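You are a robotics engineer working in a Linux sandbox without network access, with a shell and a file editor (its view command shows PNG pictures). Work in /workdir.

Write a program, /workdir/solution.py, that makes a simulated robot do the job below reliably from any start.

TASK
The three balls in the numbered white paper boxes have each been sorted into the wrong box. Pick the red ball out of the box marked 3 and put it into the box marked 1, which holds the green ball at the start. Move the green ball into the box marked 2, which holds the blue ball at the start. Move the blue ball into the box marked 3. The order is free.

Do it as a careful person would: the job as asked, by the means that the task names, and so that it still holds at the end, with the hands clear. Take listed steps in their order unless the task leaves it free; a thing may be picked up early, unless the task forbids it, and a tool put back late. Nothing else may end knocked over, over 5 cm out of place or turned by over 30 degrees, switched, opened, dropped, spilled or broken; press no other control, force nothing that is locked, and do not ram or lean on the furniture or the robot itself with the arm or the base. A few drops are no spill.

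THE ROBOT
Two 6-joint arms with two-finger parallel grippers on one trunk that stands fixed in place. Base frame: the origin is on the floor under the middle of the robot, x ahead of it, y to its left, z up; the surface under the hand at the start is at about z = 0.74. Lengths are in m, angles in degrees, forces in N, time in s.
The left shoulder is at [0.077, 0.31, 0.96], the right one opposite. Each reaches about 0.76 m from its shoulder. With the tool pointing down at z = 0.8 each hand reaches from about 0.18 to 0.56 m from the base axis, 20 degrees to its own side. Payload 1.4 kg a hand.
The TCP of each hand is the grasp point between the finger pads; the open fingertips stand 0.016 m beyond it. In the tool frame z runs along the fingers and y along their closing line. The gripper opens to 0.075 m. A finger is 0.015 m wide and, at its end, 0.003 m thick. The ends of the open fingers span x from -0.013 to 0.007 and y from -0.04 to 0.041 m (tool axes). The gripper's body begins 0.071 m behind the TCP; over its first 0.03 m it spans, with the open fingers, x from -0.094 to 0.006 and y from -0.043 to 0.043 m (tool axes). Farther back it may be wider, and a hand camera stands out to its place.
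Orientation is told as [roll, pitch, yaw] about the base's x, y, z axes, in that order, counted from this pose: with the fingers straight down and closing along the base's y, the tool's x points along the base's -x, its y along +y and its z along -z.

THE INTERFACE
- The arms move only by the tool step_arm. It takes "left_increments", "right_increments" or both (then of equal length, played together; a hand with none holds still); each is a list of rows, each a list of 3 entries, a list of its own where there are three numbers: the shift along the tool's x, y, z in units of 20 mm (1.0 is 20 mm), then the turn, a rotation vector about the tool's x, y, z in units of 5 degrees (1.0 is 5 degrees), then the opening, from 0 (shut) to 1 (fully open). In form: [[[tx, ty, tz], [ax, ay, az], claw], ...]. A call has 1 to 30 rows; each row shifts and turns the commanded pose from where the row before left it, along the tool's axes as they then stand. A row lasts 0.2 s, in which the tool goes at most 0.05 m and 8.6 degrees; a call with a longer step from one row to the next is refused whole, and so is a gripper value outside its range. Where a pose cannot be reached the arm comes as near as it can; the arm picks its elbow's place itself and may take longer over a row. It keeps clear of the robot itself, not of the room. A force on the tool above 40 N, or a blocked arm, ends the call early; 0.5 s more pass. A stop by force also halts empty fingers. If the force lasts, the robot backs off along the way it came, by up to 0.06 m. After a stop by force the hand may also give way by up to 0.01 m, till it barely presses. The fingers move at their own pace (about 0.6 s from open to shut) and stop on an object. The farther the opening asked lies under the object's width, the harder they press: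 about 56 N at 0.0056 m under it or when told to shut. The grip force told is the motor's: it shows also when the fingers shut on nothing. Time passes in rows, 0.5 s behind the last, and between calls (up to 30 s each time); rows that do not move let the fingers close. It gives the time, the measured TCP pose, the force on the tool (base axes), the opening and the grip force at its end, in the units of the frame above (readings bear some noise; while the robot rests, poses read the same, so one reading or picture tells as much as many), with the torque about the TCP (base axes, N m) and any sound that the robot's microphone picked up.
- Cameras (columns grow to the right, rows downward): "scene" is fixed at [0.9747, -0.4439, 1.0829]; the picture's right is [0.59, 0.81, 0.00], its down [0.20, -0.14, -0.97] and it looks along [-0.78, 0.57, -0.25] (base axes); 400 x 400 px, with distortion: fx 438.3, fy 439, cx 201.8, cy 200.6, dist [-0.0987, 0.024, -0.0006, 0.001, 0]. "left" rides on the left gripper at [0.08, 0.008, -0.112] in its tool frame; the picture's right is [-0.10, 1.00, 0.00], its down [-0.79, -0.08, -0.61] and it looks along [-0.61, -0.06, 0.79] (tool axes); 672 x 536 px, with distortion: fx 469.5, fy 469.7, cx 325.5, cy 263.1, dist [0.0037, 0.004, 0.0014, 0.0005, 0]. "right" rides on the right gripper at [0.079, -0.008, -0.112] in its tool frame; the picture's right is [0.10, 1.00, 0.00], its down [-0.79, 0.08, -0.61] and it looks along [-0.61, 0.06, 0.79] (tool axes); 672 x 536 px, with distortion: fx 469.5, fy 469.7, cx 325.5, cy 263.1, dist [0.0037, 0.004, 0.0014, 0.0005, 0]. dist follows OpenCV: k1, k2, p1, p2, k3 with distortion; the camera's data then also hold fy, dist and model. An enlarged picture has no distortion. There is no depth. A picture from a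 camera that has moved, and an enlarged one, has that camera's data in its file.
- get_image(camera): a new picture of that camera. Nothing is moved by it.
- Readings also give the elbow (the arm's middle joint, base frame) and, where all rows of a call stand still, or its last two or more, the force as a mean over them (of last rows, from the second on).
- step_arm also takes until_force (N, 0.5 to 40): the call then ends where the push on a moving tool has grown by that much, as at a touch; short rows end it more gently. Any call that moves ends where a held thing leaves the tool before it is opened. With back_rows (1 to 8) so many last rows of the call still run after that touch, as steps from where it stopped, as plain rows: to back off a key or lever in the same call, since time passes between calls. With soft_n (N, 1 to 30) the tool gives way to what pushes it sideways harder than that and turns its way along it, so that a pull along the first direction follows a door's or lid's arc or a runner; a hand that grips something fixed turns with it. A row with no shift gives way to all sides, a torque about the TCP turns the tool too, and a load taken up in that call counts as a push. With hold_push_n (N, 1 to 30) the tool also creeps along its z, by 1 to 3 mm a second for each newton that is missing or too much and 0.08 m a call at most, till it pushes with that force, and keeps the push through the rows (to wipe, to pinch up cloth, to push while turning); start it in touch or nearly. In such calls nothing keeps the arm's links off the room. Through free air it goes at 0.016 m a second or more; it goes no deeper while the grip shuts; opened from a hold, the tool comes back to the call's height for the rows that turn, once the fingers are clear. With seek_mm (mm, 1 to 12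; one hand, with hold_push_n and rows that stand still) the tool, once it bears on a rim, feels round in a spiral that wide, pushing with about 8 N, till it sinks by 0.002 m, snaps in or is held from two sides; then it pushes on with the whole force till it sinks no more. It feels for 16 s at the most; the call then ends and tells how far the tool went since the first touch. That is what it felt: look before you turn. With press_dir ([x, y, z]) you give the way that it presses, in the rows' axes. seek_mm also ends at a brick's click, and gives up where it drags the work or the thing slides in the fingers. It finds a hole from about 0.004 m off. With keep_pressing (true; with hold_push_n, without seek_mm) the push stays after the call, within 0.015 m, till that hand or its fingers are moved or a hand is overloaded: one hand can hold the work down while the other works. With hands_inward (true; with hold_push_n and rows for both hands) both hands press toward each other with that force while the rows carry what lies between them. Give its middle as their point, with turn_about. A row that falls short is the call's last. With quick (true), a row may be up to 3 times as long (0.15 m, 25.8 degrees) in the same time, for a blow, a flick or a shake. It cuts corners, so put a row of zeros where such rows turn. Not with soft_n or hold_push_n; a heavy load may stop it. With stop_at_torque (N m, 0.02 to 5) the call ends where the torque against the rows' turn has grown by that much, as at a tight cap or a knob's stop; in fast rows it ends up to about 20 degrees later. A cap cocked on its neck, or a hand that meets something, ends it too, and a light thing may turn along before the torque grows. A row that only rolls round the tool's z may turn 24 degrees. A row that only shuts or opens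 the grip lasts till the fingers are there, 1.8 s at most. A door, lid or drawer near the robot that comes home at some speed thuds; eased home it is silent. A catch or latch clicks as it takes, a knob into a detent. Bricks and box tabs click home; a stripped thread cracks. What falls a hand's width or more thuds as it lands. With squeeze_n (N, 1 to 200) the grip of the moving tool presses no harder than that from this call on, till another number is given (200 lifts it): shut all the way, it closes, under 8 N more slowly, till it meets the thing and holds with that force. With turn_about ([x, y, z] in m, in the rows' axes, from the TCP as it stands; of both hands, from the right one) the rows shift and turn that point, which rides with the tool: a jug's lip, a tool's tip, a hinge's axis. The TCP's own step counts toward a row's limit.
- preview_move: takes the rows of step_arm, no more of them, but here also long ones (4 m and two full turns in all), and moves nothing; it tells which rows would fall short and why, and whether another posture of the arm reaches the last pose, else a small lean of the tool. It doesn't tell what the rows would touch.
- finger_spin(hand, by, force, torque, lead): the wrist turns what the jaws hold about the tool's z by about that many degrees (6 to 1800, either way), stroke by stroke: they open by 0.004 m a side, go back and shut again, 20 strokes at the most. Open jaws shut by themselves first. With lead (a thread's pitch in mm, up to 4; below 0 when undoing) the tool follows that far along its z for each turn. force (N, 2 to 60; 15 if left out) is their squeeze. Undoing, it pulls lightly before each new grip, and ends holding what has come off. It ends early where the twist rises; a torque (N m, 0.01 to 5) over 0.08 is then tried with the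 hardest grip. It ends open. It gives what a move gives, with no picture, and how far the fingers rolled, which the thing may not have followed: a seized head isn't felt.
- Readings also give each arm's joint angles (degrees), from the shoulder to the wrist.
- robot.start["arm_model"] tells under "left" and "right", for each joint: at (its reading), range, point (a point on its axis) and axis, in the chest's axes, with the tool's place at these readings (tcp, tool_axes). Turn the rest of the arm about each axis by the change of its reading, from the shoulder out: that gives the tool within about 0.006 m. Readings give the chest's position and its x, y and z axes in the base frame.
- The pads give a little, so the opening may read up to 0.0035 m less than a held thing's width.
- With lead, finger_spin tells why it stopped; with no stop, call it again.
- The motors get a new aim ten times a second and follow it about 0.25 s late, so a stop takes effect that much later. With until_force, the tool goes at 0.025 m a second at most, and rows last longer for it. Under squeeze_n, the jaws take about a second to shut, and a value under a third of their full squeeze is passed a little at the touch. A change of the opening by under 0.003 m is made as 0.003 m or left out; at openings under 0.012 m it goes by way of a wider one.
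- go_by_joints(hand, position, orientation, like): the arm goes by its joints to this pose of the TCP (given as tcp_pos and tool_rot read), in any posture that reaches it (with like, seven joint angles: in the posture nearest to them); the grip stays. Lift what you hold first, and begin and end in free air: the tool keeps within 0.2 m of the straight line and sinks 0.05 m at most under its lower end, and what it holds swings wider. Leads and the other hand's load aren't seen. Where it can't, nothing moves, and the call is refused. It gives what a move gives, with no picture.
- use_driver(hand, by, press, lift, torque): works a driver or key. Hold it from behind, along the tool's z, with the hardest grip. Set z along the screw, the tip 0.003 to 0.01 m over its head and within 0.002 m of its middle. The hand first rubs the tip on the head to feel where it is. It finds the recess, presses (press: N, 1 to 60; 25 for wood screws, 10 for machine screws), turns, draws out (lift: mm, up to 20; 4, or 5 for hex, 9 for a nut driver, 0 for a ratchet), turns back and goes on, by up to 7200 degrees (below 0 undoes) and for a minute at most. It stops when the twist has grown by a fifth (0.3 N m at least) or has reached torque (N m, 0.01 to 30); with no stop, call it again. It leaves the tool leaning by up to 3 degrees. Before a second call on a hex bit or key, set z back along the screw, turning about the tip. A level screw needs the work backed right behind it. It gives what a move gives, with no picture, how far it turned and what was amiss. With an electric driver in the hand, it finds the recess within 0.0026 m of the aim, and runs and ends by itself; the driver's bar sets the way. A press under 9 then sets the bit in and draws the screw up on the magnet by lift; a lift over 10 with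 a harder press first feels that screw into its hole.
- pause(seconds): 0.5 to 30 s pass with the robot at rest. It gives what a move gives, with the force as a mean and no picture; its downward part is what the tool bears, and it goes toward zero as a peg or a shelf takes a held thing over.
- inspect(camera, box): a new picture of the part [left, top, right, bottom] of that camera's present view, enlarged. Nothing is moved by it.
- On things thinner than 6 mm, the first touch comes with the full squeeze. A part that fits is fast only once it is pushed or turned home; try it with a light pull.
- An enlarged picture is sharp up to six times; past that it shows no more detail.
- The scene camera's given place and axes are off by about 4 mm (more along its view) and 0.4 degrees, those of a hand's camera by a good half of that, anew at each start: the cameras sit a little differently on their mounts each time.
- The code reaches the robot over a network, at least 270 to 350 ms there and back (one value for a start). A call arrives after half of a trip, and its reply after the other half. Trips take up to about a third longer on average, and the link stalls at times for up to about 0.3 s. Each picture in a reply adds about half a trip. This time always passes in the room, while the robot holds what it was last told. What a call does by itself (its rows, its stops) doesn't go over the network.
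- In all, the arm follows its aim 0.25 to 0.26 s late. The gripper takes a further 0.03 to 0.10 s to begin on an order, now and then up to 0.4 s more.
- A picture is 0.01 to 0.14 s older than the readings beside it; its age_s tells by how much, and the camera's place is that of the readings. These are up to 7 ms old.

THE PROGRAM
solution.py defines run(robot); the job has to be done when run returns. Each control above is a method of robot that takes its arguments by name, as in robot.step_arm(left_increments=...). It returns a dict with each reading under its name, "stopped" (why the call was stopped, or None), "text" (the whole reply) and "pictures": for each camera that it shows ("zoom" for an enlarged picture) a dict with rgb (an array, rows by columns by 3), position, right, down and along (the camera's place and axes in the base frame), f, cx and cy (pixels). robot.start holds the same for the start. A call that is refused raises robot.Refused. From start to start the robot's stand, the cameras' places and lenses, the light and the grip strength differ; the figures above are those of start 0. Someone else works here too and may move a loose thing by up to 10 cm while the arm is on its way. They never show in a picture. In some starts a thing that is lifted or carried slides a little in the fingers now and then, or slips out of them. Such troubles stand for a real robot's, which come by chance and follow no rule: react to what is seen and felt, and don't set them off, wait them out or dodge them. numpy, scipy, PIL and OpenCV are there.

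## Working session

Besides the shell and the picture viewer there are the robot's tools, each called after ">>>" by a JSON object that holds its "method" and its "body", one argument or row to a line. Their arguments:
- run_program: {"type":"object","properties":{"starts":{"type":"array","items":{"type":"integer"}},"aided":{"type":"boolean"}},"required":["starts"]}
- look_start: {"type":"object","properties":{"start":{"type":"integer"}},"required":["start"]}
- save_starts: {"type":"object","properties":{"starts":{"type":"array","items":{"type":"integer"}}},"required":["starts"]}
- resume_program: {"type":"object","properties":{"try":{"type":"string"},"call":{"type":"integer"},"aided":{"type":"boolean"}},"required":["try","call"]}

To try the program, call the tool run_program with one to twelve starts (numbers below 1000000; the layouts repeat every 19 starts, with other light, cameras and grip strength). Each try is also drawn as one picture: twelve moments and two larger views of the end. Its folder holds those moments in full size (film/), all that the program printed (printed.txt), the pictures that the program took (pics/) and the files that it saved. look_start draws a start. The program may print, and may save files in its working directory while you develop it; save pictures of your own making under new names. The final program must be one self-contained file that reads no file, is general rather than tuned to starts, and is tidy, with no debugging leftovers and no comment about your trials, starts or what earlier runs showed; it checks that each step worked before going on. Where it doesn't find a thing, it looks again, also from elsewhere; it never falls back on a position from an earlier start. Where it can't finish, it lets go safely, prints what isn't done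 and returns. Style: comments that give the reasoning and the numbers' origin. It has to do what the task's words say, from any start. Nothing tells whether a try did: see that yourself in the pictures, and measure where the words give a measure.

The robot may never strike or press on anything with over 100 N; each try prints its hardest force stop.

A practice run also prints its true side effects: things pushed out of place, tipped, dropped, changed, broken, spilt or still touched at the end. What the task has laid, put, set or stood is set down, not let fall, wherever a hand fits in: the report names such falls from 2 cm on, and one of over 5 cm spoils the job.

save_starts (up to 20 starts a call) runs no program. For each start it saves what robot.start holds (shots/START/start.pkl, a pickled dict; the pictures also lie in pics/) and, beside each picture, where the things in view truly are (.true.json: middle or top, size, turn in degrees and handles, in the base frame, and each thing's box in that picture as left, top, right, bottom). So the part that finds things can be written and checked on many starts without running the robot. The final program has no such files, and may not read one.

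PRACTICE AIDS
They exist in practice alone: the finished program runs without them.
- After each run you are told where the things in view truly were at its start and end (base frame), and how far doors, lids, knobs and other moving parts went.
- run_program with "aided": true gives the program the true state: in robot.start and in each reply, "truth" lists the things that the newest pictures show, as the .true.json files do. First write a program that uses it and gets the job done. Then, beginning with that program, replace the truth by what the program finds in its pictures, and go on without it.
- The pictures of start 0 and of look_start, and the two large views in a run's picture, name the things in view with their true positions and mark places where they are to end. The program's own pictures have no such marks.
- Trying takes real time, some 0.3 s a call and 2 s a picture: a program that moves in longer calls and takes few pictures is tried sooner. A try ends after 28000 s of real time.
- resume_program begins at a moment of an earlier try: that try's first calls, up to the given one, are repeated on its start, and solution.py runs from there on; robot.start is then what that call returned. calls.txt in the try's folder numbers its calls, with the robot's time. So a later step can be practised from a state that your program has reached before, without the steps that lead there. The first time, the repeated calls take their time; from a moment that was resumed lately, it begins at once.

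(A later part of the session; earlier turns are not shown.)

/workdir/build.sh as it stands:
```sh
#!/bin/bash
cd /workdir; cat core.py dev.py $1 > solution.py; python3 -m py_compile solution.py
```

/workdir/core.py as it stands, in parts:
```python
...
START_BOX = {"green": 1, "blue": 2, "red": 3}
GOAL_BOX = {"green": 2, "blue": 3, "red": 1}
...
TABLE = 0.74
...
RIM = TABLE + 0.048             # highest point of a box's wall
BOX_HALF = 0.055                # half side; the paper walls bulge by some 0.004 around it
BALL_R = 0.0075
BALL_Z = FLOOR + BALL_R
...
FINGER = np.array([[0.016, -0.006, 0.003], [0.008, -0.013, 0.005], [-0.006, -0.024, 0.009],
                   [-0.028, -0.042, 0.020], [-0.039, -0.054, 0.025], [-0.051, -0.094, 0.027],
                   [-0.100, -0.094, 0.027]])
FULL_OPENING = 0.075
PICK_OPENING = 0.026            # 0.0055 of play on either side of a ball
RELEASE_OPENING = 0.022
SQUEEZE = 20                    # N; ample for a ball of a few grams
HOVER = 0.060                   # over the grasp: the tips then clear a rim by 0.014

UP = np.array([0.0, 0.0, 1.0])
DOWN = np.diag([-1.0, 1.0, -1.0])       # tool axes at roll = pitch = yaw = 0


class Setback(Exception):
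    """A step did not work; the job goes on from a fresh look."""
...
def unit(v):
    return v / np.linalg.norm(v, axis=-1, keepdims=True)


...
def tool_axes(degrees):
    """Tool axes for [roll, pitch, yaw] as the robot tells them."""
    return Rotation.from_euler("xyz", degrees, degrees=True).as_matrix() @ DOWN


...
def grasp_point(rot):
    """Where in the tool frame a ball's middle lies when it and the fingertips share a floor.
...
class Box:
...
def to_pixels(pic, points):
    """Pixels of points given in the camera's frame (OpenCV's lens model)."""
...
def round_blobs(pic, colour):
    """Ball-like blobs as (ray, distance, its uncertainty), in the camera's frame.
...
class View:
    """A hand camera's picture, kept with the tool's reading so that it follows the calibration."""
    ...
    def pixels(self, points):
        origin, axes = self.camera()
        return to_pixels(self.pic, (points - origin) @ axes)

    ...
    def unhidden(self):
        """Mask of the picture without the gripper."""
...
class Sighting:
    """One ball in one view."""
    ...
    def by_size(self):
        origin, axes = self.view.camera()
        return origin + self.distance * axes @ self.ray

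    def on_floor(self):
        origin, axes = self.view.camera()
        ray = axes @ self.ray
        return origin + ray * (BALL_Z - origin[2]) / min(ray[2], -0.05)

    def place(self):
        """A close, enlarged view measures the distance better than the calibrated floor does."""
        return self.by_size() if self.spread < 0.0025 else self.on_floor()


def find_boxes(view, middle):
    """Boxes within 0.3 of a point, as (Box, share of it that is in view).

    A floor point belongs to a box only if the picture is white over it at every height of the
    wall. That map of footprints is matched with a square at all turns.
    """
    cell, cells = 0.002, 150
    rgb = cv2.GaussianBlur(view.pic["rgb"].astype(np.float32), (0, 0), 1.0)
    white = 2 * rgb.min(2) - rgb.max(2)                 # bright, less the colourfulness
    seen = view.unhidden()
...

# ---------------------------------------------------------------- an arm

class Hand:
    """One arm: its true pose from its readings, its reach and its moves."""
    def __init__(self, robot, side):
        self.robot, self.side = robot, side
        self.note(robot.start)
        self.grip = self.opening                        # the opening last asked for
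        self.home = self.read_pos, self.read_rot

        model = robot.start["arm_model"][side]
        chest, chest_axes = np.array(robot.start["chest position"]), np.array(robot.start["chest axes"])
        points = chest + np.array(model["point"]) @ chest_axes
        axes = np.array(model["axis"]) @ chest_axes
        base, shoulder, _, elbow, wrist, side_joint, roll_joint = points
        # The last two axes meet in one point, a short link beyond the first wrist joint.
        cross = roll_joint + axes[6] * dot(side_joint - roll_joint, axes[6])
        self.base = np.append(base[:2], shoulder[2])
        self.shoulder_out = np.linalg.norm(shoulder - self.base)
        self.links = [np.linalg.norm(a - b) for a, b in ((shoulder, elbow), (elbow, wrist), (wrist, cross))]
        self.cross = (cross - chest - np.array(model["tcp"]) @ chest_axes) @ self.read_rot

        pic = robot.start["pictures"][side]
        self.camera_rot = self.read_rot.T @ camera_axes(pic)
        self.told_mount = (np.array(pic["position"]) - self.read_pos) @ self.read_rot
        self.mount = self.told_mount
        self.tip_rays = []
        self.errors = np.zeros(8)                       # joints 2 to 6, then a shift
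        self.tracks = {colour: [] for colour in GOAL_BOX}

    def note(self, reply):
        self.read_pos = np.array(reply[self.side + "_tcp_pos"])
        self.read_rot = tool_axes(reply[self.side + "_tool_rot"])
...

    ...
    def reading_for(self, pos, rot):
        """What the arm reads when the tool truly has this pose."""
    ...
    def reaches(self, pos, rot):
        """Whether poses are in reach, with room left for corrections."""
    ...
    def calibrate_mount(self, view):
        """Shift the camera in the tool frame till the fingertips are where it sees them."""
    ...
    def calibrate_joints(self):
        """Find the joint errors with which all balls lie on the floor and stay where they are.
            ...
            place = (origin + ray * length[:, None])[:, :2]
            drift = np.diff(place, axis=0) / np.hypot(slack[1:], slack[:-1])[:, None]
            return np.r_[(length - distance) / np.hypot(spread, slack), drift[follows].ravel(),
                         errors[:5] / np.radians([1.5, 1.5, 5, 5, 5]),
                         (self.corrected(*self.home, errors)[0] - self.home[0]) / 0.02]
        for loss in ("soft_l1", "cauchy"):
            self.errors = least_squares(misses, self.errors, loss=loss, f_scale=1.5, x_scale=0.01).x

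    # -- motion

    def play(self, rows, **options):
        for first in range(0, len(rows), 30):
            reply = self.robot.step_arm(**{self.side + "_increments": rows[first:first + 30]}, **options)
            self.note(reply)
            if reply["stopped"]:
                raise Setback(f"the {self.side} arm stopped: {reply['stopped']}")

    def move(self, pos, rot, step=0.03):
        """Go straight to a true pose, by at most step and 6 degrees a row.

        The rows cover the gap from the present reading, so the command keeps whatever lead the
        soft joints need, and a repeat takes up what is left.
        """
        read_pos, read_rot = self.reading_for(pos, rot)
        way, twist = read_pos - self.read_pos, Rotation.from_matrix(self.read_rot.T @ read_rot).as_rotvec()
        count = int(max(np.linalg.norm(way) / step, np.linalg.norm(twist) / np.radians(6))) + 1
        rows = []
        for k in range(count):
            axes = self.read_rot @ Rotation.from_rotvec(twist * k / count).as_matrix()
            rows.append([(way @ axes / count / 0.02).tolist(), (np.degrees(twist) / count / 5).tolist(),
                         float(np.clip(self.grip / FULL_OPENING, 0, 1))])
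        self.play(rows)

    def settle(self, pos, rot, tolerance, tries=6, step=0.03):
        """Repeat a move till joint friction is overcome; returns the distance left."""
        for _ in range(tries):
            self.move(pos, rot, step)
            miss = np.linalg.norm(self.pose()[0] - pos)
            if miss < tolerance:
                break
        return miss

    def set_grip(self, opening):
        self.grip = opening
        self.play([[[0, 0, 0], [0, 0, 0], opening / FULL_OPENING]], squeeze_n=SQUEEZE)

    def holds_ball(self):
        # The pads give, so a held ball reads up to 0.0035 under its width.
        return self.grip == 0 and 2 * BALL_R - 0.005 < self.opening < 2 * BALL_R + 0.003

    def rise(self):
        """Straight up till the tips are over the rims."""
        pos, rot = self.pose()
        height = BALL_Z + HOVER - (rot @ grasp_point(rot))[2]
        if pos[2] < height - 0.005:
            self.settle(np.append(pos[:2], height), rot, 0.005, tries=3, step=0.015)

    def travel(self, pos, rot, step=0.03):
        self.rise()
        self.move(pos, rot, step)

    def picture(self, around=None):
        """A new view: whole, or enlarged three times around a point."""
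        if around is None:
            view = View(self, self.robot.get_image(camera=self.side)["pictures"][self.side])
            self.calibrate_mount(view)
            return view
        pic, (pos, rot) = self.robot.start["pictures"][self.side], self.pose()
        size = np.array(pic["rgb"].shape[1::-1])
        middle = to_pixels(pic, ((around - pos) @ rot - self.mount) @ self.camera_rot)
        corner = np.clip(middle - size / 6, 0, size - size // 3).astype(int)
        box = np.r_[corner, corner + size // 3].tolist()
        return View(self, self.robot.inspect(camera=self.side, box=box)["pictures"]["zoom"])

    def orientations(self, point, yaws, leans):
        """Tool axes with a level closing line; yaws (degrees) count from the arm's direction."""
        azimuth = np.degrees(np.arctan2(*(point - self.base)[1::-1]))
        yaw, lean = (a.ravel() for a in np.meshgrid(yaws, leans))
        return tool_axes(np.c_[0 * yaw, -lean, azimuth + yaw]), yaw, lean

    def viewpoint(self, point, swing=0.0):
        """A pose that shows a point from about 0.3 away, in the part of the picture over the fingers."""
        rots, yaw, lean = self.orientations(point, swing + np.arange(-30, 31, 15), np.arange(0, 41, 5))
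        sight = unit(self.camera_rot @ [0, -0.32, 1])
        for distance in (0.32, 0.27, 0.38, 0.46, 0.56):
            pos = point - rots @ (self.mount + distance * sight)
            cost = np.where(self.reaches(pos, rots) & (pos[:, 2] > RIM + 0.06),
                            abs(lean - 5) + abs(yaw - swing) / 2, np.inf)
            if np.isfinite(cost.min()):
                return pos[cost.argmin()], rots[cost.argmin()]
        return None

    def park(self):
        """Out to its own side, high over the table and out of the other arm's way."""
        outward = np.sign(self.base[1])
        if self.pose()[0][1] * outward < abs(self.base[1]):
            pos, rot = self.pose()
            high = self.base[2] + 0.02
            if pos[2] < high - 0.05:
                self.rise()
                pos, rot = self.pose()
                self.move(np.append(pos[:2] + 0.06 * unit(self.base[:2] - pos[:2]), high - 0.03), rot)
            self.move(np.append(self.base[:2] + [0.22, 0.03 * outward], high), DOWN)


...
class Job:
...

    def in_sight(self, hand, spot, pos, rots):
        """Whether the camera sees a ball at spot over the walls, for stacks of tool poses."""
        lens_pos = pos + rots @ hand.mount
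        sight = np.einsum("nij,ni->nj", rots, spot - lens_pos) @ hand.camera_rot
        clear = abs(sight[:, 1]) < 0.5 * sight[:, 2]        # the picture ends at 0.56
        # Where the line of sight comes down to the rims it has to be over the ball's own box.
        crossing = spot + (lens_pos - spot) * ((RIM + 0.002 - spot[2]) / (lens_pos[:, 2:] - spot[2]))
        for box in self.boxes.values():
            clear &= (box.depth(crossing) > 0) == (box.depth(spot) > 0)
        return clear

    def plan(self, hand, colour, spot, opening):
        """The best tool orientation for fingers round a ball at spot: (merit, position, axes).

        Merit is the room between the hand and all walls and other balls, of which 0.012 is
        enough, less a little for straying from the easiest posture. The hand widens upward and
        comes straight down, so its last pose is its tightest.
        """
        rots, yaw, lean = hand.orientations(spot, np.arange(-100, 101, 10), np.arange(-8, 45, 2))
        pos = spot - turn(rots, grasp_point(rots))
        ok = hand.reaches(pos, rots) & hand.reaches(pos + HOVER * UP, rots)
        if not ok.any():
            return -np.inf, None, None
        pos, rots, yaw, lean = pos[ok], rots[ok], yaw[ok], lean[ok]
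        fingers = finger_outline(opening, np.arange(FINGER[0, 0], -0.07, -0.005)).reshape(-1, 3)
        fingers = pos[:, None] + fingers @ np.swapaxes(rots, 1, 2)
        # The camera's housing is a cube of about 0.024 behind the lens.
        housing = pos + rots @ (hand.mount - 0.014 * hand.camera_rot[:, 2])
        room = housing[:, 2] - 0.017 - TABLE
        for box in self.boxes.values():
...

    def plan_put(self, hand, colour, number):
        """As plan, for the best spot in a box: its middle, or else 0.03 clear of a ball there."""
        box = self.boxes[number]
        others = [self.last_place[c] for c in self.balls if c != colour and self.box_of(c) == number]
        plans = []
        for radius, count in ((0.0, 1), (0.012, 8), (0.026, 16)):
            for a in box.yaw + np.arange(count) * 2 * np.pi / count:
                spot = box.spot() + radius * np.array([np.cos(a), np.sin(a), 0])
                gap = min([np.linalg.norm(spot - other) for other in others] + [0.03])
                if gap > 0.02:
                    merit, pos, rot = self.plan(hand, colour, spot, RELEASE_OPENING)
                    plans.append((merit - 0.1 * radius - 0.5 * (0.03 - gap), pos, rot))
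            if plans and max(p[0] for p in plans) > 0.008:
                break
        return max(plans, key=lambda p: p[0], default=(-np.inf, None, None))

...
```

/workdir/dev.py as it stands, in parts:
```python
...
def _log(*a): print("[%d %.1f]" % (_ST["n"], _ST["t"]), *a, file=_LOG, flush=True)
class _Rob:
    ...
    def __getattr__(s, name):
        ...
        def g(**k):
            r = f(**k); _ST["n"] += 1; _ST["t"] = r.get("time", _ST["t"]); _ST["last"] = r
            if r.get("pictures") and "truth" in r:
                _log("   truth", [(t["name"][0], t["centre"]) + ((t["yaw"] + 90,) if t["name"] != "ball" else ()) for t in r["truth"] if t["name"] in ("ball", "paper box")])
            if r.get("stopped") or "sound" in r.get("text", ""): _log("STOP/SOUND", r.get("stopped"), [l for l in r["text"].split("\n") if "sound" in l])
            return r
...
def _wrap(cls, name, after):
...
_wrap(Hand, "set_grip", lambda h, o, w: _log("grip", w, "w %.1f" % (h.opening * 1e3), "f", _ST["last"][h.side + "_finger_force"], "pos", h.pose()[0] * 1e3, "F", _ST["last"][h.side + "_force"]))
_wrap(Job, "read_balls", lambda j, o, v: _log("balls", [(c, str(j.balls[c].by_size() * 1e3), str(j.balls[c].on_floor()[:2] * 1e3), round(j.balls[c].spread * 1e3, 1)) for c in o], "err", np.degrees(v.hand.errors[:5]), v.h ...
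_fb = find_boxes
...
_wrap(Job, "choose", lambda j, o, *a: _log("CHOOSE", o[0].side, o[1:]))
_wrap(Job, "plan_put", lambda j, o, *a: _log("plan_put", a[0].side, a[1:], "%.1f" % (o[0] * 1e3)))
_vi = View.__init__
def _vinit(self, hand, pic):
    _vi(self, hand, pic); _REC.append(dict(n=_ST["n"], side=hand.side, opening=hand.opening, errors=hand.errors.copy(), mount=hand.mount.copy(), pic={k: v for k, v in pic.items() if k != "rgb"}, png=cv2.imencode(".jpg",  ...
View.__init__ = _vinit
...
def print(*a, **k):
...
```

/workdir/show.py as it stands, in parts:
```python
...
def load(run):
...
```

```bash
cd /workdir && cp core.py core_v1.py && python3 - <<'E'
s=open('core.py').read()

# constants
s=s.replace('''HOVER = 0.060                   # over the grasp: the tips then clear a rim by 0.014
''','''HOVER = 0.060                   # over the grasp: the tips then clear a rim by 0.014
# Heights of the TCP for sideways moves. Friction in the joints lets the hand sink by up to 0.02
# on the way, so the tips keep 0.04 over the rims. Off the boxes other things may stand on the
# table, so a search stays as high as the hands start.
CARRY = RIM + 0.04 + FINGER[0, 0]
SEARCH = 0.97
''')

# box finder
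a=s.index('def find_boxes(view, middle):'); b=s.index('# ---------------------------------------------------------------- an arm')
s=s[:a]+'''def find_boxes(view, middle, reach):
    """Box outlines within reach of a point, as (Box, how well it fits, share of it in view).

    A floor point belongs to a box only if the picture is white over it at every height of the
    wall. That map of footprints is matched with a square at all turns. A true box fits by 0.5
    to 0.8; a white area with a single straight edge can't get past 0.45.
    """
    cell, band = 0.002, 0.008
    size = int((BOX_HALF * 1.42 + band) / cell) + 1
    cells = size + int(reach / cell)
    rgb = cv2.GaussianBlur(view.pic["rgb"].astype(np.float32), (0, 0), 1.0)
    white = 2 * rgb.min(2) - rgb.max(2)                 # bright, less the colourfulness
    seen = view.unhidden()
    # Walls in shade have about half the brightness of a lit box floor, the mat a quarter.
    white = np.clip((white / max(np.percentile(white[seen > 0], 98), 60) - 0.3) / 0.25, 0, 1)
    ticks = np.arange(-cells, cells + 1) * cell
    grid = np.stack(np.meshgrid(ticks, ticks, indexing="ij"), -1)
    foot, known = np.ones(grid.shape[:2], np.float32), np.ones(grid.shape[:2], bool)
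    for z in (TABLE, TABLE + 0.023, TABLE + 0.046):
        at = view.pixels(np.dstack([grid + middle[:2], np.full(grid.shape[:2], z)])).astype(np.float32)
        visible = cv2.remap(seen, at, None, cv2.INTER_NEAREST) > 0
        foot = np.where(visible, np.minimum(foot, cv2.remap(white, at, None, cv2.INTER_LINEAR)), foot)
        known &= visible
    # One dark sample rules a point out; white with a hidden sample tells nothing.
    vote = np.where(known, 2 * foot - 1, np.minimum(2 * foot - 1, 0)).astype(np.float32)
    known = (known | (vote < -0.5)).astype(np.float32)

    patch = grid[cells - size:cells + size + 1, cells - size:cells + size + 1]
    yaws = np.radians(np.arange(-45, 45, 3))
    kernels = []
    for yaw in yaws:
        depth = Box((0, 0), yaw).depth(patch)
        edge = np.where(abs(depth) < band, np.sin(np.pi * depth / band), 0)
        inside = depth > band
        kernels.append((0.75 * edge / abs(edge).sum() + 0.25 * inside / inside.sum()).astype(np.float32))
    scores = np.array([cv2.filter2D(vote, -1, k, borderType=cv2.BORDER_CONSTANT) for k in kernels])
    best = np.where(np.linalg.norm(grid, axis=-1) <= reach, scores.max(0), -1)
    found = []
    while best.max() > 0.1:
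        i, j = np.unravel_index(best.argmax(), best.shape)
        k = scores[:, i, j].argmax()
        share = cv2.filter2D(known, -1, abs(kernels[k]), borderType=cv2.BORDER_CONSTANT)[i, j]
        found.append((Box(grid[i, j] + middle[:2], yaws[k]), best[i, j] / share, share))
        best[np.linalg.norm(grid - grid[i, j], axis=-1) < 1.8 * BOX_HALF] = -1
    return found


'''+s[b:]

# motion
a=s.index('    # -- motion'); 
s=s[:a]+'''    # -- motion

    def play(self, rows, **options):
        self.still = False
        for first in range(0, len(rows), 30):
            reply = self.robot.step_arm(**{self.side + "_increments": rows[first:first + 30]}, **options)
            self.note(reply)
            if reply["stopped"]:
                raise Setback(f"the {self.side} arm {reply['stopped']}")

    def move(self, pos, rot, step=0.04, **options):
        """Go straight to a true pose, easing in and out, by at most step and 8 degrees a row.

        The rows cover the gap from the present reading, so the command keeps whatever lead the
        soft joints need, and a repeat takes up what is left.
        """
        read_pos, read_rot = self.reading_for(pos, rot)
        way, twist = read_pos - self.read_pos, Rotation.from_matrix(self.read_rot.T @ read_rot).as_rotvec()
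        count = int(np.pi / 2 * max(np.linalg.norm(way) / step, np.linalg.norm(twist) / np.radians(8))) + 1
        done = (1 - np.cos(np.linspace(0, np.pi, count + 1))) / 2
        rows = []
        for before, part in zip(done, np.diff(done)):
            axes = self.read_rot @ Rotation.from_rotvec(twist * before).as_matrix()
            rows.append([(way @ axes * part / 0.02).tolist(), (np.degrees(twist) * part / 5).tolist(),
                         float(np.clip(self.grip / FULL_OPENING, 0, 1))])
        self.play(rows, **options)

    def settle(self, pos, rot, tolerance, tries=6, step=0.04):
        """Repeat a move till joint friction is overcome; returns the distance left."""
        for _ in range(tries):
            self.move(pos, rot, step)
            miss = np.linalg.norm(self.pose()[0] - pos)
            if miss < tolerance:
                break
        return miss

    def set_grip(self, opening):
        self.grip = opening
        self.play([[[0, 0, 0], [0, 0, 0], opening / FULL_OPENING]], squeeze_n=SQUEEZE)

    def holds_ball(self):
        # The pads give, so a held ball reads up to 0.0035 under its width.
        return self.grip == 0 and 2 * BALL_R - 0.005 < self.opening < 2 * BALL_R + 0.003

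    def rise(self, height=CARRY):
        """Straight up, if the hand is lower than this."""
        pos, rot = self.pose()
        if pos[2] < height - 0.008:
            self.settle(np.append(pos[:2], height), rot, 0.008, tries=3, step=0.02)

    def travel(self, pos, rot):
        """To a pose over the rims, by way of the carrying height; slowly with a ball."""
        self.rise()
        step = 0.02 if self.holds_ball() else 0.04
        if pos[2] >= CARRY:
            self.move(pos, rot, step)
        else:
            self.settle(np.append(pos[:2], CARRY), rot, 0.008, tries=2, step=step)
            self.settle(pos, rot, 0.005, tries=3, step=0.02)

    def picture(self, around=None):
        """A new view: whole, or enlarged three times around a point."""
        if not self.still:
            # The links swing on for about a second after a move, unseen by the motors' readings.
            self.note(self.robot.pause(seconds=0.7))
            self.still = True
        if around is None:
            view = View(self, self.robot.get_image(camera=self.side)["pictures"][self.side])
            self.calibrate_mount(view)
            return view
        pic, (pos, rot) = self.robot.start["pictures"][self.side], self.pose()
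        size = np.array(pic["rgb"].shape[1::-1])
        middle = to_pixels(pic, ((around - pos) @ rot - self.mount) @ self.camera_rot)
        corner = np.clip(middle - size / 6, 0, size - size // 3).astype(int)
        box = np.r_[corner, corner + size // 3].tolist()
        return View(self, self.robot.inspect(camera=self.side, box=box)["pictures"]["zoom"])

    def orientations(self, point, yaws, leans):
        """Tool axes with a level closing line; yaws (degrees) count from the arm's direction."""
        azimuth = np.degrees(np.arctan2(*(point - self.base)[1::-1]))
        yaw, lean = (a.ravel() for a in np.meshgrid(yaws, leans))
        return tool_axes(np.c_[0 * yaw, -lean, azimuth + yaw]), yaw, lean

    def viewpoint(self, point, swing, height):
        """A pose that shows a point from about 0.3 away, in the part of the picture over the fingers."""
        rots, yaw, lean = self.orientations(point, swing + np.arange(-30, 31, 15), np.arange(0, 41, 5))
        sight = unit(self.camera_rot @ [0, -0.28, 1])
        for distance in (0.32, 0.27, 0.38, 0.46, 0.56, 0.68):
            pos = point - rots @ (self.mount + distance * sight)
            cost = np.where(self.reaches(pos, rots) & (pos[:, 2] > height),
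                            abs(lean - 5) + abs(yaw - swing) / 2, np.inf)
            if np.isfinite(cost.min()):
                return pos[cost.argmin()], rots[cost.argmin()]
        return None

    def park(self):
        """Out to its own side, high over the table and out of the other arm's way."""
        outward = np.sign(self.base[1])
        if self.pose()[0][1] * outward < abs(self.base[1]):
            self.rise()
            pos, rot = self.pose()
            if pos[2] < SEARCH - 0.04:
                self.move(np.append(pos[:2] + 0.06 * unit(self.base[:2] - pos[:2]), SEARCH - 0.02), rot)
            self.move(np.append(self.base[:2] + [0.22, 0.03 * outward], SEARCH + 0.01), DOWN)


# ---------------------------------------------------------------- the job

class Job:
    def __init__(self, robot):
        self.robot = robot
        self.hands = [Hand(robot, side) for side in ("right", "left")]
        self.hand = self.hands[0]
        self.balls = {}             # colour: Sighting; missing while held or lost
        self.last_place = {}        # colour: where it was last seen or let go of
        self.boxes = {}             # number: Box
        self.load = None            # (colour, box it is bound for) of the ball in the hand
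        self.doubts = []            # places that a close look failed to confirm

    # -- seeing

    def read_balls(self, view):
        """Take in the balls that lie on the table in a view; returns their colours."""
        hand, colours = view.hand, []
        for colour in GOAL_BOX:
            if self.load and colour == self.load[0]:
                continue
            fits = []
            for blob in round_blobs(view.pic, colour):
                seen = Sighting(view, *blob)
                # Of the right size for its place on the table: 15 % allows for the tool's
                # error before calibration, and rules out caps and pens.
                misfit = np.linalg.norm(seen.by_size() - seen.on_floor())
                if misfit < 0.15 * seen.distance + min(seen.spread, 0.05 * seen.distance):
                    away = np.linalg.norm(seen.on_floor() - self.last_place.get(colour, seen.on_floor()))
                    fits.append((misfit + seen.spread + 0.2 * away, seen))
            if not fits:
                continue
            seen, known = min(fits, key=lambda fit: fit[0])[1], self.balls.get(colour)
            elsewhere = known is None or np.linalg.norm(seen.place() - known.place()) > 0.04
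            if elsewhere and self.box_of(colour):
                continue                                # a look-alike: the ball lies in a box
            if elsewhere or seen.distance < 1.2 * known.distance:
                self.balls[colour] = seen
            hand.tracks[colour].append(seen)
            colours.append(colour)
        if colours:
            hand.calibrate_joints()
        self.last_place.update({colour: seen.place() for colour, seen in self.balls.items()})
        return colours

    def box_of(self, colour):
        """The number of the box that a ball was last seen in, or None."""
        if colour in self.balls:
            for number, box in self.boxes.items():
                if box.depth(self.last_place[colour]) > 0:
                    return number
        return None

    def look_at(self, point, swing=0, height=CARRY):
        """A view of a point, with its balls taken in; None if the arm has no pose for that."""
        pose = self.hand.viewpoint(point, swing, height)
        if pose is None:
            return None
        self.hand.travel(*pose)
        view = self.hand.picture()
        for colour in self.read_balls(view):
            if np.linalg.norm(self.last_place[colour] - point) < 0.08:
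                self.read_balls(self.hand.picture(around=self.last_place[colour]))
        return view

    def find_box(self, number):
        """Measure a box in a view that is centred on it.

        A box is moved by 0.1 at most and is wider than that, so it stays nearer to its own old
        place than to any other box.
        """
        old = self.boxes[number].spot()
        others = [box.centre for n, box in self.boxes.items() if n != number]
        looks = [(old, CARRY)] + [(old + [0.08 * x, 0.08 * y, 0], SEARCH)
                                  for x, y in ((-1, 0), (0, 1), (0, -1), (1, 0))]
        for _ in range(8):
            if not looks:
                break
            point, height = looks.pop(0)
            view = self.look_at(point, height=height)
            for box, fit, share in find_boxes(view, old, 0.12) if view else []:
                if fit < 0.45 or share < 0.5 or np.linalg.norm(others - box.centre, axis=1).min() < 0.08:
                    continue
                if np.linalg.norm(box.spot() - point) < 0.025 and share > 0.7:
                    self.boxes[number] = box
                    return
                looks.insert(0, (box.spot(), CARRY))
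                break
        raise Setback(f"box {number} is nowhere in view")

    def find_ball(self, colour):
        """Look from other sides into the boxes near its last place, then over the whole table."""
        around = self.last_place.get(colour, np.array([0.45, 0.0, BALL_Z]))    # where both arms reach
        near = sorted((box.spot() for box in self.boxes.values() if box.depth(around) > -0.1),
                      key=lambda spot: np.linalg.norm(spot - around))
        looks = [(spot, swing, CARRY) for spot in near for swing in (70, -70)]
        # A view from the search height covers about 0.3 by 0.4.
        table = [np.array([x, y, BALL_Z]) for x in (0.3, 0.45, 0.62) for y in np.arange(-0.5, 0.6, 0.2)]
        table.sort(key=lambda point: np.linalg.norm(point - around))
        looks += [(point, 0, SEARCH) for point in [around] + table]
        for hand in sorted(self.hands, key=lambda h: h is not self.hand):
            self.take_over(hand)
            for point, swing, height in looks:
                if height == SEARCH:
                    if np.linalg.norm((point - hand.base)[:2]) > 0.7 or point[1] * np.sign(hand.base[1]) < -0.2:
                        continue
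                    hand.climb()
                self.look_at(point, swing, height)
                if colour in self.balls:
                    return
        raise Setback(f"the {colour} ball is nowhere in view")

    def name_boxes(self):
        """See each ball from near by, which calibrates the arm, and name the boxes by their balls."""
        views = []
        for colour in sorted(START_BOX, key=lambda c: c not in self.balls):
            if colour not in self.balls:
                self.find_ball(colour)
            for _ in range(2):
                point = self.last_place[colour]
                views.append((self.look_at(point), point))
                if np.linalg.norm(self.last_place[colour] - point) < 0.05:
                    break
        found = [item for view, point in views if view for item in find_boxes(view, point, 0.12)]
        found = [box for box, fit, share in sorted(found, key=lambda item: -item[2]) if fit > 0.45 and share > 0.7]
        distinct = [box for k, box in enumerate(found)
                    if all(np.linalg.norm(box.centre - other.centre) > BOX_HALF for other in found[:k])]
        pairs = sorted(((box.depth(self.last_place[colour]), number, box)
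                        for colour, number in START_BOX.items() for box in distinct), key=lambda pair: -pair[0])
        boxes = {}
        for depth, number, box in pairs:
            # A ball that someone has moved out of its box is still within 0.1 of it.
            if depth > -0.1 and number not in boxes and box not in boxes.values():
                boxes[number] = box
        if len(boxes) < len(START_BOX):
            self.balls.clear()
            raise Setback("not all boxes are in view")
        self.boxes = boxes

    def survey(self):
        """Find all boxes and all balls afresh."""
        if not self.boxes:
            self.name_boxes()
            return
        self.balls.clear()
        here = self.hand.pose()[0]
        for number in sorted(self.boxes, key=lambda n: np.linalg.norm(self.boxes[n].spot() - here)):
            self.find_box(number)
        for colour in GOAL_BOX:
            if colour not in self.balls:
                self.find_ball(colour)

    def doubt(self, place, reason):
        """Ask for a fresh look from afar, unless one has already found the same place again."""
        if all(np.linalg.norm(place - other) > 0.01 for other in self.doubts):
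            self.doubts.append(place)
            raise Setback(reason)

    def confirm_box(self, view, number):
        """Check from close by that a box has not been moved since it was measured."""
        spot = self.boxes[number].spot()
        if not any(fit > 0.4 for _, fit, _ in find_boxes(view, spot, 0.01)):
            self.doubt(spot, f"box {number} is not where it was")

    # -- planning

@@PLAN@@
    def plan_put(self, hand, colour, number):
        """As plan, for the best spot in a box: its middle, or else 0.03 clear of a ball there."""
        box = self.boxes[number]
        others = [self.last_place[c] for c in self.balls if c != colour and self.box_of(c) == number]
        plans = []
        for radius, count in ((0.0, 1), (0.012, 8), (0.026, 16), (0.034, 16)):
            for a in box.yaw + np.arange(count) * 2 * np.pi / count:
                spot = box.spot() + radius * np.array([np.cos(a), np.sin(a), 0])
                gap = min([np.linalg.norm(spot - other) for other in others] + [0.03])
                if gap > 0.02:
                    merit, pos, rot = self.plan(hand, colour, spot, RELEASE_OPENING)
                    plans.append((merit - 0.1 * radius - 0.5 * (0.03 - gap), pos, rot))
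            if plans and max(p[0] for p in plans) > 0.008:
                break
        return max(plans, key=lambda p: p[0], default=(-np.inf, None, None))

    def choose(self):
        """The next move as (hand, colour, box): into an empty box if there is one."""
        puts = {(hand, colour, number): self.plan_put(hand, colour, number)[0]
                for hand in self.hands for colour in self.unsorted() for number in self.boxes
                if number != self.box_of(colour)}
        picks = {(hand, colour): self.plan(hand, colour, self.last_place[colour], PICK_OPENING)[0]
                 for hand in self.hands for colour in self.unsorted()}
        merits = {}
        for (hand, colour, number), put in puts.items():
            merit = min(picks[hand, colour], put) - 0.008 * (hand is not self.hand)
            if number != GOAL_BOX[colour]:
                # A relay: the other arm takes it on from a box that both reach.
                other = self.hands[hand is self.hands[0]]
                merit = min(merit, puts[other, colour, number], puts[other, colour, GOAL_BOX[colour]]) - 0.04
            if any(self.box_of(c) == number for c in self.balls):
                # Sharing a box is easiest where the arm has most freedom, near the robot.
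                merit -= 0.04 * np.linalg.norm(self.boxes[number].centre)
            merits[hand, colour, number] = merit
        best = max(merits, key=merits.get)
        if not np.isfinite(merits[best]):
            raise Setback("no arm reaches both a ball and its box")
        return best

    def unsorted(self):
        return [colour for colour in GOAL_BOX if self.box_of(colour) != GOAL_BOX[colour]]

    # -- acting

    def take_over(self, hand):
        for other in self.hands:
            if other is not hand:
                other.park()
        self.hand = hand

    def pick(self, colour, number):
        hand, spot, source = self.hand, self.last_place[colour], self.box_of(colour)
        _, pos, rot = self.plan(hand, colour, spot, PICK_OPENING)
        hand.grip = PICK_OPENING
        hand.travel(pos + HOVER * UP, rot)
        view = hand.picture()
        if colour not in self.read_balls(view):
            self.doubt(spot, f"the {colour} ball is not where it was")
        if source:
            self.confirm_box(view, source)

        # Down in stages, each aimed by an enlarged view as long as the wall leaves one.
        for height, tolerance, step in ((0.025, 0.0025, 0.012), (0.007, 0.0015, 0.008), (0.001, 0.0012, 0.004)):
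            self.read_balls(hand.picture(around=self.last_place[colour]))
            if np.linalg.norm(self.last_place[colour] - spot) > 0.012:
                raise Setback(f"the {colour} ball has moved")
            spot = self.last_place[colour]
            if hand.settle(spot - rot @ grasp_point(rot) + height * UP, rot, tolerance, 4, step) > 0.006:
                raise Setback(f"something is in the way to the {colour} ball")
        del self.balls[colour]
        hand.set_grip(0.0)
        if not hand.holds_ball():
            raise Setback(f"the fingers missed the {colour} ball")
        self.load = colour, number
        hand.rise()

    def put(self):
        hand, (colour, number) = self.hand, self.load
        _, pos, rot = self.plan_put(hand, colour, number)
        if pos is None:
            # Out of this arm's reach now: into the box that it reaches best, and on from there.
            self.load = colour, max(self.boxes, key=lambda n: self.plan_put(hand, colour, n)[0])
            raise Setback(f"box {number} is out of reach")
        hand.travel(pos + HOVER * UP, rot)
        view = hand.picture()
        self.read_balls(view)
        self.confirm_box(view, number)
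        for height, tolerance, step in ((0.03, 0.004, 0.012), (0.007, 0.003, 0.008), (0.0, 0.0015, 0.004)):
            if hand.settle(pos + height * UP, rot, tolerance, 3, step) > 0.008:
                raise Setback(f"something is in the way in box {number}")
        self.last_place[colour] = pos + rot @ grasp_point(rot)
        if not hand.holds_ball():
            raise Setback(f"the {colour} ball slipped out")
        self.let_go()

    def let_go(self):
        self.load = None
        self.hand.set_grip(RELEASE_OPENING)
        self.hand.rise()

    def advance(self):
        """Move one ball, from whatever state things are in; True if there is none left to move."""
        if self.load and not self.hand.holds_ball():
            self.last_place[self.load[0]] = np.append(self.hand.pose()[0][:2], BALL_Z)
            self.load = None
        if self.load:
            self.find_box(self.load[1])
        else:
            if self.hand.grip == 0:
                self.hand.set_grip(RELEASE_OPENING)
            self.survey()
            if not self.unsorted():
                return True
            hand, colour, number = self.choose()
            if hand is not self.hand:
                self.take_over(hand)        # it needs a survey of its own
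                return False
            self.pick(colour, number)
        self.put()
        self.doubts.clear()
        return False

    def work(self):
        for hand in self.hands:
            view = View(hand, self.robot.start["pictures"][hand.side])
            hand.calibrate_mount(view)
            self.read_balls(view)
        self.take_over(max(self.hands, key=lambda h: sum(map(len, h.tracks.values()))))
        for _ in range(14):
            try:
                if self.advance():
                    break
            except (Setback, self.robot.Refused) as setback:
                print(setback)
        self.hand.park()
        print("not done:", self.unsorted())


def run(robot):
    Job(robot).work()
'''
old=open('core_v1.py').read()
plan=old[old.index('    def in_sight('):old.index('    def plan_put(')]
plan=plan.replace("hand.reaches(pos + HOVER * UP, rots)\n        if not","hand.reaches(pos * [1, 1, 0] + CARRY * UP, rots)\n        if not")
s=s.replace('@@PLAN@@\n',plan)
s=s.replace('''        self.grip = self.opening                        # the opening last asked for
''','''        self.grip = self.opening                        # the opening last asked for
        self.still = True
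''')
s=s.replace('''    def park(self):
        """Out to its own side, high over the table and out of the other arm's way."""
        outward = np.sign(self.base[1])
        if self.pose()[0][1] * outward < abs(self.base[1]):
            self.rise()
            pos, rot = self.pose()
            if pos[2] < SEARCH - 0.04:
                self.move(np.append(pos[:2] + 0.06 * unit(self.base[:2] - pos[:2]), SEARCH - 0.02), rot)
''','''    def climb(self):
        """Up to the search height, drawing back a little since the reach is shorter there."""
        self.rise()
        pos, rot = self.pose()
        if pos[2] < SEARCH - 0.04:
            self.move(np.append(pos[:2] + 0.06 * unit(self.base[:2] - pos[:2]), SEARCH - 0.01), rot)

    def park(self):
        """Out to its own side, high over the table and out of the other arm's way."""
        outward = np.sign(self.base[1])
        if self.pose()[0][1] * outward < abs(self.base[1]):
            self.climb()
''')
open('core.py','w').write(s)

d=open('dev.py').read()
d=d.replace('round(j.balls[c].spread * 1e3, 1))','round(float(j.balls[c].spread * 1e3), 1))')
d=d.replace('def find_boxes(view, middle):\n    o = _fb(view, middle); _log("boxes",','def find_boxes(view, middle, reach):\n    o = _fb(view, middle, reach); _log("boxes", reach, middle[:2]*1e3,')
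d=d.replace('''_wrap(Job, "plan_put", lambda j, o, *a: _log("plan_put", a[0].side, a[1:], "%.1f" % (o[0] * 1e3)))\n''','')
d=d.replace('''[(t["name"][0], t["centre"]) + ((t["yaw"] + 90,) if t["name"] != "ball" else ()) for t in r["truth"] if t["name"] in ("ball", "paper box")])''','''" ".join("%s(%d,%d,%d)" % ((t["name"][0],) + tuple(round(x * 1e3) for x in t["centre"])) + ("%+d" % round(t["yaw"] + 90) if t["name"] != "ball" else "") for t in r["truth"] if t["name"] in ("ball", "paper box"))); _ST["truth"] = r["truth"]''')
d=d.replace('dict(n=_ST["n"],','dict(n=_ST["n"], truth=_ST["truth"],')
d=d.replace('''[(c, str(j.balls[c].by_size() * 1e3), str(j.balls[c].on_floor()[:2] * 1e3), round(float(j.balls[c].spread * 1e3), 1)) for c in o]''','''" ".join("%s%s%s~%.1f" % (c[0], v.hand.tracks[c][-1].by_size() * 1e3, v.hand.tracks[c][-1].on_floor()[:2] * 1e3, v.hand.tracks[c][-1].spread * 1e3) for c in o)''')
open('dev.py','w').write(d)
E
./build.sh && grep -n "reaches(pos \* " core.py
```

```text
767:        ok = hand.reaches(pos, rots) & hand.reaches(pos * [1, 1, 0] + CARRY * UP, rots)
```

>>> {"method": "run_program", "body": {
  "starts": [2,1,0],
  "aided": true
}}

```text
start 2: the program ran to its end; ended at 201 s after 141 calls; force stops 0; side effects: none; picture: runs/007_start2/film.png
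truly, at the start (base frame, m): ball middle [0.52, 0.01, 0.749], turned -90.0 degrees; paper box middle [0.522, -0.166, 0.763], turned -90.0 degrees; ball middle [0.52, -0.17, 0.749], turned -90.0 degrees; paper box middle [0.382, -0.085, 0.764], turned -90.0 degrees; ball middle [0.38, -0.08, 0.749], turned -90.0 degrees; paper box middle [0.523, 0.005, 0.764], turned -90.0 degrees; large gear wheel middle [0.622, -0.385, 0.825], turned -90.0 degrees; plastic bag middle [0.634, -0.424, 0.886]; insulating tape roll middle [0.663, -0.252, 0.749], turned -90.0 degrees; whiteboard marker middle [0.692, -0.321, 0.749], turned -76.0 degrees
truly, at the end (base frame, m): ball middle [0.525, -0.166, 0.749], turned -69.0 degrees; paper box middle [0.522, -0.166, 0.763], turned -90.0 degrees; ball middle [0.415, -0.082, 0.749], turned -65.0 degrees; paper box middle [0.386, -0.084, 0.764], turned -90.0 degrees; ball middle [0.524, 0.008, 0.749], turned -81.0 degrees; paper box middle [0.524, 0.005, 0.764], turned -90.0 degrees; large gear wheel middle [0.622, -0.385, 0.825], turned -90.0 degrees; plastic bag middle [0.634, -0.424, 0.886]; insulating tape roll middle [0.663, -0.252, 0.749], turned -90.0 degrees
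truly, parts that move: pen button slides from 0 (shut) to 6 (open) mm: -0 at the start, -0 to -0 on the way, -0 at the end; control key slides from 0 (shut) to 3 (open) mm: -0 at the start, -0 to -0 on the way, -0 at the end; function key slides from 0 (shut) to 3 (open) mm: -0 at the start, -0 to -0 on the way, -0 at the end; shift key slides from 0 (shut) to 3 (open) mm: -0 at the start, -0 to -0 on the way, -0 at the end
not done: []

start 1: the program ran to its end; ended at 197 s after 140 calls; force stops 0; side effects: none; picture: runs/007_start1/film.png
truly, at the start (base frame, m): ball middle [0.57, 0.06, 0.749], turned -90.0 degrees; paper box middle [0.572, -0.116, 0.763], turned -90.0 degrees; ball middle [0.57, -0.12, 0.749], turned -90.0 degrees; paper box middle [0.432, -0.035, 0.764], turned -90.0 degrees; ball middle [0.43, -0.03, 0.749], turned -90.0 degrees; paper box middle [0.573, 0.055, 0.764], turned -90.0 degrees; pen button middle [0.654, 0.147, 0.745], slid to -0.0 (shut 0.0, open 0.006); large gear wheel middle [0.672, -0.335, 0.825], turned -90.0 degrees
truly, at the end (base frame, m): ball middle [0.578, -0.114, 0.749], turned -91.0 degrees; paper box middle [0.572, -0.116, 0.763], turned -90.0 degrees; ball middle [0.46, -0.013, 0.749], turned -46.0 degrees; paper box middle [0.432, -0.035, 0.764], turned -90.0 degrees; ball middle [0.582, 0.075, 0.749], turned -79.0 degrees; paper box middle [0.575, 0.056, 0.764], turned -90.0 degrees; large gear wheel middle [0.672, -0.335, 0.825], turned -90.0 degrees; plastic bag middle [0.684, -0.374, 0.886]
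truly, parts that move: pen button slides from 0 (shut) to 6 (open) mm: -0 at the start, -0 to -0 on the way, -0 at the end
not done: []

start 0: the program ran to its end; ended at 218 s after 141 calls; force stops 0; side effects: none; picture: runs/007_start0/film.png
truly, at the start (base frame, m): ball middle [0.52, 0.06, 0.749], turned -90.0 degrees; paper box middle [0.522, -0.116, 0.763], turned -90.0 degrees; ball middle [0.52, -0.12, 0.749], turned -90.0 degrees; paper box middle [0.382, -0.035, 0.764], turned -90.0 degrees; ball middle [0.38, -0.03, 0.749], turned -90.0 degrees; paper box middle [0.523, 0.055, 0.764], turned -90.0 degrees; plastic bag middle [0.634, -0.374, 0.886]; insulating tape roll middle [0.663, -0.202, 0.749], turned -90.0 degrees; whiteboard marker middle [0.692, -0.271, 0.749], turned -76.0 degrees
truly, at the end (base frame, m): ball middle [0.525, -0.116, 0.749], turned -71.0 degrees; paper box middle [0.525, -0.114, 0.763], turned -90.0 degrees; ball middle [0.41, -0.023, 0.749], turned -52.0 degrees; paper box middle [0.383, -0.036, 0.764], turned -90.0 degrees; ball middle [0.541, 0.059, 0.749], turned -102.0 degrees; paper box middle [0.526, 0.057, 0.764], turned -90.0 degrees; plastic bag middle [0.634, -0.374, 0.886]; five-hole strut middle [0.646, -0.525, 0.826], turned 10.0 degrees
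truly, parts that move: escape key slides from 0 (shut) to 3 (open) mm: -0 at the start, -0 to -0 on the way, -0 at the end; control key slides from 0 (shut) to 3 (open) mm: -0 at the start, -0 to -0 on the way, -0 at the end; shift key slides from 0 (shut) to 3 (open) mm: -0 at the start, -0 to -0 on the way, -0 at the end; function key slides from 0 (shut) to 3 (open) mm: -0 at the start, -0 to -0 on the way, -0 at the end; caps lock key slides from 0 (shut) to 3 (open) mm: -0 at the start, -0 to -0 on the way, -0 at the end; tab key slides from 0 (shut) to 3 (open) mm: -0 at the start, -0 to -0 on the way, -0 at the end; grave key slides from 0 (shut) to 3 (open) mm: -0 at the start, -0 to -0 on the way, -0 at the end
not done: []
```

```bash
cd /workdir && cat > lg.sh <<'E'
#!/bin/bash
# compact log: lg.sh RUN [from] [to]
awk -v a=${2:-0} -v b=${3:-99999} '{n=substr($1,2)+0; if(n>=a && n<=b) print}' runs/$1/dev.txt | sed -E 's/ err \[.*//; s/ +/ /g; s/\[ /[/g; s/ \]/]/g; s/'"'"'//g' | awk '/truth/{k=$0; sub(/^[^]]*\]/,"",k); if(k==last) next; last=k} {print}' | cut -c1-190
E
chmod +x lg.sh; ./lg.sh 007_start1 0 70
```

```text
[0 0.0] balls g[562.1 -81.7 752.3][564.8 -81.4]~29.4 b[417.7 -5.3 749.1][417.5 -5.4]~16.7
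[0 0.0] balls r[583.9 78.9 754.3][588.9 78.4]~30.5
[1 2.7] move l [280.1 330. 980.] [0. 0. 0.] miss [1.2 0.8 -1.3] F [4.0, -1.0, 2.8] w 75.0
[2 5.1] move r [489.1 -118.4 918.9] [0. -15. 23.4] miss [-3.6 -0. 2.8] F [-9.2, -4.5, -2.5] w 75.0
[4 6.6] truth b(570,60,749) p(572,-116,763)+0 b(570,-120,749) p(432,-35,764)+0 b(430,-30,749) p(573,55,764)+0
[4 6.6] balls g[572. -119.1 749.7][572.2 -119.1]~8.6 r[573.4 60.4 751.][574.5 61.7]~14.9
[5 6.6] balls g[573.2 -118.9 748.8][572.7 -118.9]~6.3
[6 9.5] move r [389. -64. 932.9] [0. -5. 36.3] miss [5.6 -1.4 -6.1] F [7.5, 5.1, 2.1] w 75.0
[8 11.0] balls g[563.6 -117.5 753.2][566.7 -117.4]~19.1 b[425.8 -25.1 748.9][425.6 -25.4]~8.0 r[561.9 60.6 754.3][565.9 63.8]~15.6
[9 11.0] balls b[425.8 -25.9 751.4][426.5 -25.3]~3.9
[10 13.8] move r [488.2 1.2 912.4] [0. -20. 35.6] miss [-1.5 0.5 9.1] F [7.6, 3.7, 3.3] w 75.0
[12 15.3] balls r[568.9 65.7 749.6][569. 65.7]~10.6
[13 15.3] balls r[567. 64.4 750.6][567.8 65.]~5.3
[13 15.3] boxes 0.12 [564.8 -81.4] [([574.8 -113.4], 3, 0.66, 0.94), ([454.8 -35.4], -3, 0.25, 0.55), ([572.8 34.6], 3, 0.16, 0.75)]
[13 15.3] boxes 0.12 [430.5 -27.7] [([434.5 -25.7], -9, 0.54, 1.0), ([336.5 44.3], 39, 0.14, 0.87)]
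[13 15.3] boxes 0.12 [567.2 63.6] [([573.2 69.6], -3, 0.61, 1.0)]
[13 15.3] CHOOSE right (green, 2)
[14 24.0] move r [563.3 -117.2 844.] [0. -16. -0.2] miss [-1.8 4.1 1.7] F [-9.6, -4.4, -0.7] w 26.0
[15 25.4] move r [563.3 -117.2 819.3] [0. -16. -0.2] miss [1.1 -0.7 3.6] F [0.0, 0.8, 2.0] w 26.0
[17 26.8] balls g[568.5 -119.4 748.3][567.7 -119.5]~4.7
[17 26.8] boxes 0.01 [574.8 -113.4] [([582.8 -113.4], 3, 0.75, 0.63)]
[18 26.8] balls g[566. -119.7 750.7][566.9 -119.6]~2.2
[19 29.8] move r [562.6 -119.7 785.6] [0. -16. -0.2] miss [0.3 0.1 -0.] F [-1.9, 0.4, 1.0] w 26.0
[21 31.2] balls g[566. -119.6 749.9][566.4 -119.5]~1.6
[22 33.4] move r [562.6 -119.6 766.7] [0. -16. -0.2] miss [0.3 -0.8 0.1] F [0.8, 0.1, 1.0] w 26.0
[24 34.8] balls g[565.8 -119.2 749.8][566.1 -119.2]~1.4
[25 36.9] move r [562.4 -119.2 760.6] [0. -16. -0.2] miss [0.1 -0.9 -1.1] F [-9.6, -3.6, 0.8] w 26.0
[26 38.0] move r [562.4 -119.2 760.6] [0. -16. -0.2] miss [0.5 -1. -0.6] F [9.6, 3.7, 1.4] w 26.0
[27 39.0] move r [562.4 -119.2 760.6] [0. -16. -0.2] miss [-0.6 -0.5 -0.8] F [-8.1, -3.4, 1.9] w 26.0
[28 40.8] grip 0.0 w 14.0 f 17.2 pos [562.2 -119.9 759.9] F [-5.7, -2.9, -0.1]
[29 43.0] move r [562.2 -119.9 844.] [-0. -15.8 -0.1] miss [-3.6 -1.4 -13.7] F [-1.2, -0.6, -1.7] w 14.0
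[30 44.1] move r [562.2 -119.9 844.] [-0. -15.8 -0.1] miss [-0.3 0.8 1.2] F [10.6, 2.5, 0.5] w 14.0
[31 48.2] move r [451.1 -13.7 844.] [-0. -40. 36.2] miss [2.7 -2. 0.9] F [3.7, 2.1, -1.8] w 14.0
[32 49.6] move r [451.1 -13.7 818.8] [-0. -40. 36.2] miss [2.9 2.7 11.8] F [0.1, -1.2, 1.8] w 14.0
[33 50.6] move r [451.1 -13.7 818.8] [-0. -40. 36.2] miss [-1.7 -0.3 -2.8] F [-1.1, -1.6, 2.6] w 14.0
[35 52.1] truth b(570,60,749) p(573,-116,763)+0 b(459,-15,807) p(432,-35,764)+0 b(430,-30,749) p(573,55,764)+0
[35 52.1] balls 
[35 52.1] boxes 0.01 [434.5 -25.7] [([440.5 -23.7], -12, 0.52, 0.48)]
[36 54.2] move r [451.1 -13.7 788.8] [-0. -40. 36.2] miss [1. 0.9 2.4] F [-0.6, 0.5, 3.2] w 14.0
[37 56.0] move r [451.1 -13.7 765.8] [-0. -40. 36.2] miss [-0.3 -0.2 -0.3] F [0.2, 0.4, 1.6] w 14.0
[38 57.4] move r [451.1 -13.7 758.8] [-0. -40. 36.2] miss [-0.4 -0.1 0.8] F [-2.1, 0.0, 4.0] w 14.0
[39 58.6] grip 0.022 w 21.7 f 0.1 pos [450.7 -13.5 759.5] F [-2.7, -2.1, 3.3]
[40 60.8] move r [450.7 -13.5 844.] [0.1 -40.2 36.3] miss [-4.3 -3.6 -15.4] F [-0.8, -0.5, -1.8] w 22.0
[41 62.0] move r [450.7 -13.5 844.] [0.1 -40.2 36.3] miss [0.3 0. -0.6] F [-0.2, -0.6, -2.7] w 22.0
[42 64.2] move r [393. -61.8 932.7] [0. -5. 36.2] miss [-1.1 2.7 10.3] F [-6.4, -4.0, -2.3] w 22.0
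[44 65.7] truth b(570,60,749) p(573,-116,763)+0 b(460,-13,749) p(432,-36,764)+0 b(430,-30,749) p(573,55,764)+0
[44 65.7] balls g[455.7 -14. 751.8][456.7 -13.2]~15.2 b[427.9 -28.4 746.3][426.8 -29.4]~8.2 r[566.8 57.9 749.5][566.8 57.9]~44.6
[45 65.7] balls g[457.6 -12.2 747.9][456.9 -12.8]~5.8 b[426.6 -29.2 749.7][426.7 -29.2]~3.5
[46 65.7] balls g[457.4 -12.3 748.3][456.8 -12.8]~5.5 b[426.5 -29.2 749.8][426.6 -29.1]~3.5
[46 65.7] boxes 0.12 [434.5 -25.7] [([430.5 -31.7], 0, 0.52, 0.88), ([520.5 52.3], 3, 0.31, 0.44)]
[47 69.2] move r [494.4 7.2 912.3] [0. -20. 35.8] miss [0.4 0.6 0.8] F [-10.3, -7.0, -2.6] w 22.0
[49 70.7] balls r[568.7 60.9 748.4][567.9 60.3]~11.4
[50 70.7] balls r[567.9 60.5 749.5][567.9 60.5]~4.5
[50 70.7] boxes 0.12 [573.2 69.6] [([573.2 65.6], -3, 0.63, 0.88)]
[51 73.9] move r [509.9 -141.7 927.3] [0. -10. 19.9] miss [-0.6 -0.2 -6.2] F [-7.7, -2.2, -3.5] w 22.0
[53 75.4] balls g[456. -12.5 750.5][456.2 -11.9]~12.8 r[566.5 58.7 749.5][566.5 58.7]~16.5
[53 75.4] boxes 0.12 [574.8 -113.4] [([572.8 -113.4], 6, 0.68, 0.83)]
[53 75.4] CHOOSE right (red, 1)
[54 81.0] move r [562.4 58.5 844.] [-0. -36. 25.4] miss [4.3 -1.3 10.8] F [3.4, 1.8, 1.4] w 26.0
[55 82.0] move r [562.4 58.5 844.] [-0. -36. 25.4] miss [1.1 -0.3 0.] F [1.4, 0.4, 1.3] w 26.0
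[56 83.3] move r [562.4 58.5 819.1] [-0. -36. 25.4] miss [-0.5 -0.9 1.4] F [-4.6, -4.9, 1.0] w 26.0
[58 84.8] balls r[563.8 63.8 749.5][563.8 63.8]~3.3
[58 84.8] boxes 0.01 [573.2 65.6] [([573.2 65.6], -6, 0.66, 0.62)]
[59 84.8] balls r[562.9 63.2 749.9][563.2 63.4]~1.7
[60 87.7] move r [558.4 61.1 784.4] [-0. -36. 25.4] miss [0.1 0.8 1.] F [-4.1, -4.1, 1.1] w 26.0
[62 89.2] balls 
[63 91.3] move r [558.4 61.1 766.4] [-0. -36. 25.4] miss [0.5 1.1 -0.2] F [0.5, 0.1, 2.3] w 26.0
[65 92.8] balls 
[66 94.7] move r [558.4 61.1 760.4] [-0. -36. 25.4] miss [-0.7 0.1 -1.1] F [1.1, 1.2, 1.8] w 26.0
[67 95.7] move r [558.4 61.1 760.4] [-0. -36. 25.4] miss [-0.9 -0.2 -1.5] F [-10.5, -8.2, 2.4] w 26.0
[68 96.6] move r [558.4 61.1 760.4] [-0. -36. 25.4] miss [-0.9 -0.2 -0.1] F [-6.7, -6.2, 1.2] w 26.0
[69 98.4] grip 0.0 w 14.0 f 17.2 pos [558.8 61.9 760.3] F [6.0, 4.8, 0.8]
[70 100.6] move r [558.8 61.9 844.] [-0.1 -36.1 25.3] miss [-4.6 -4.4 -21.9] F [-1.5, -0.8, -2.8] w 14.0
```

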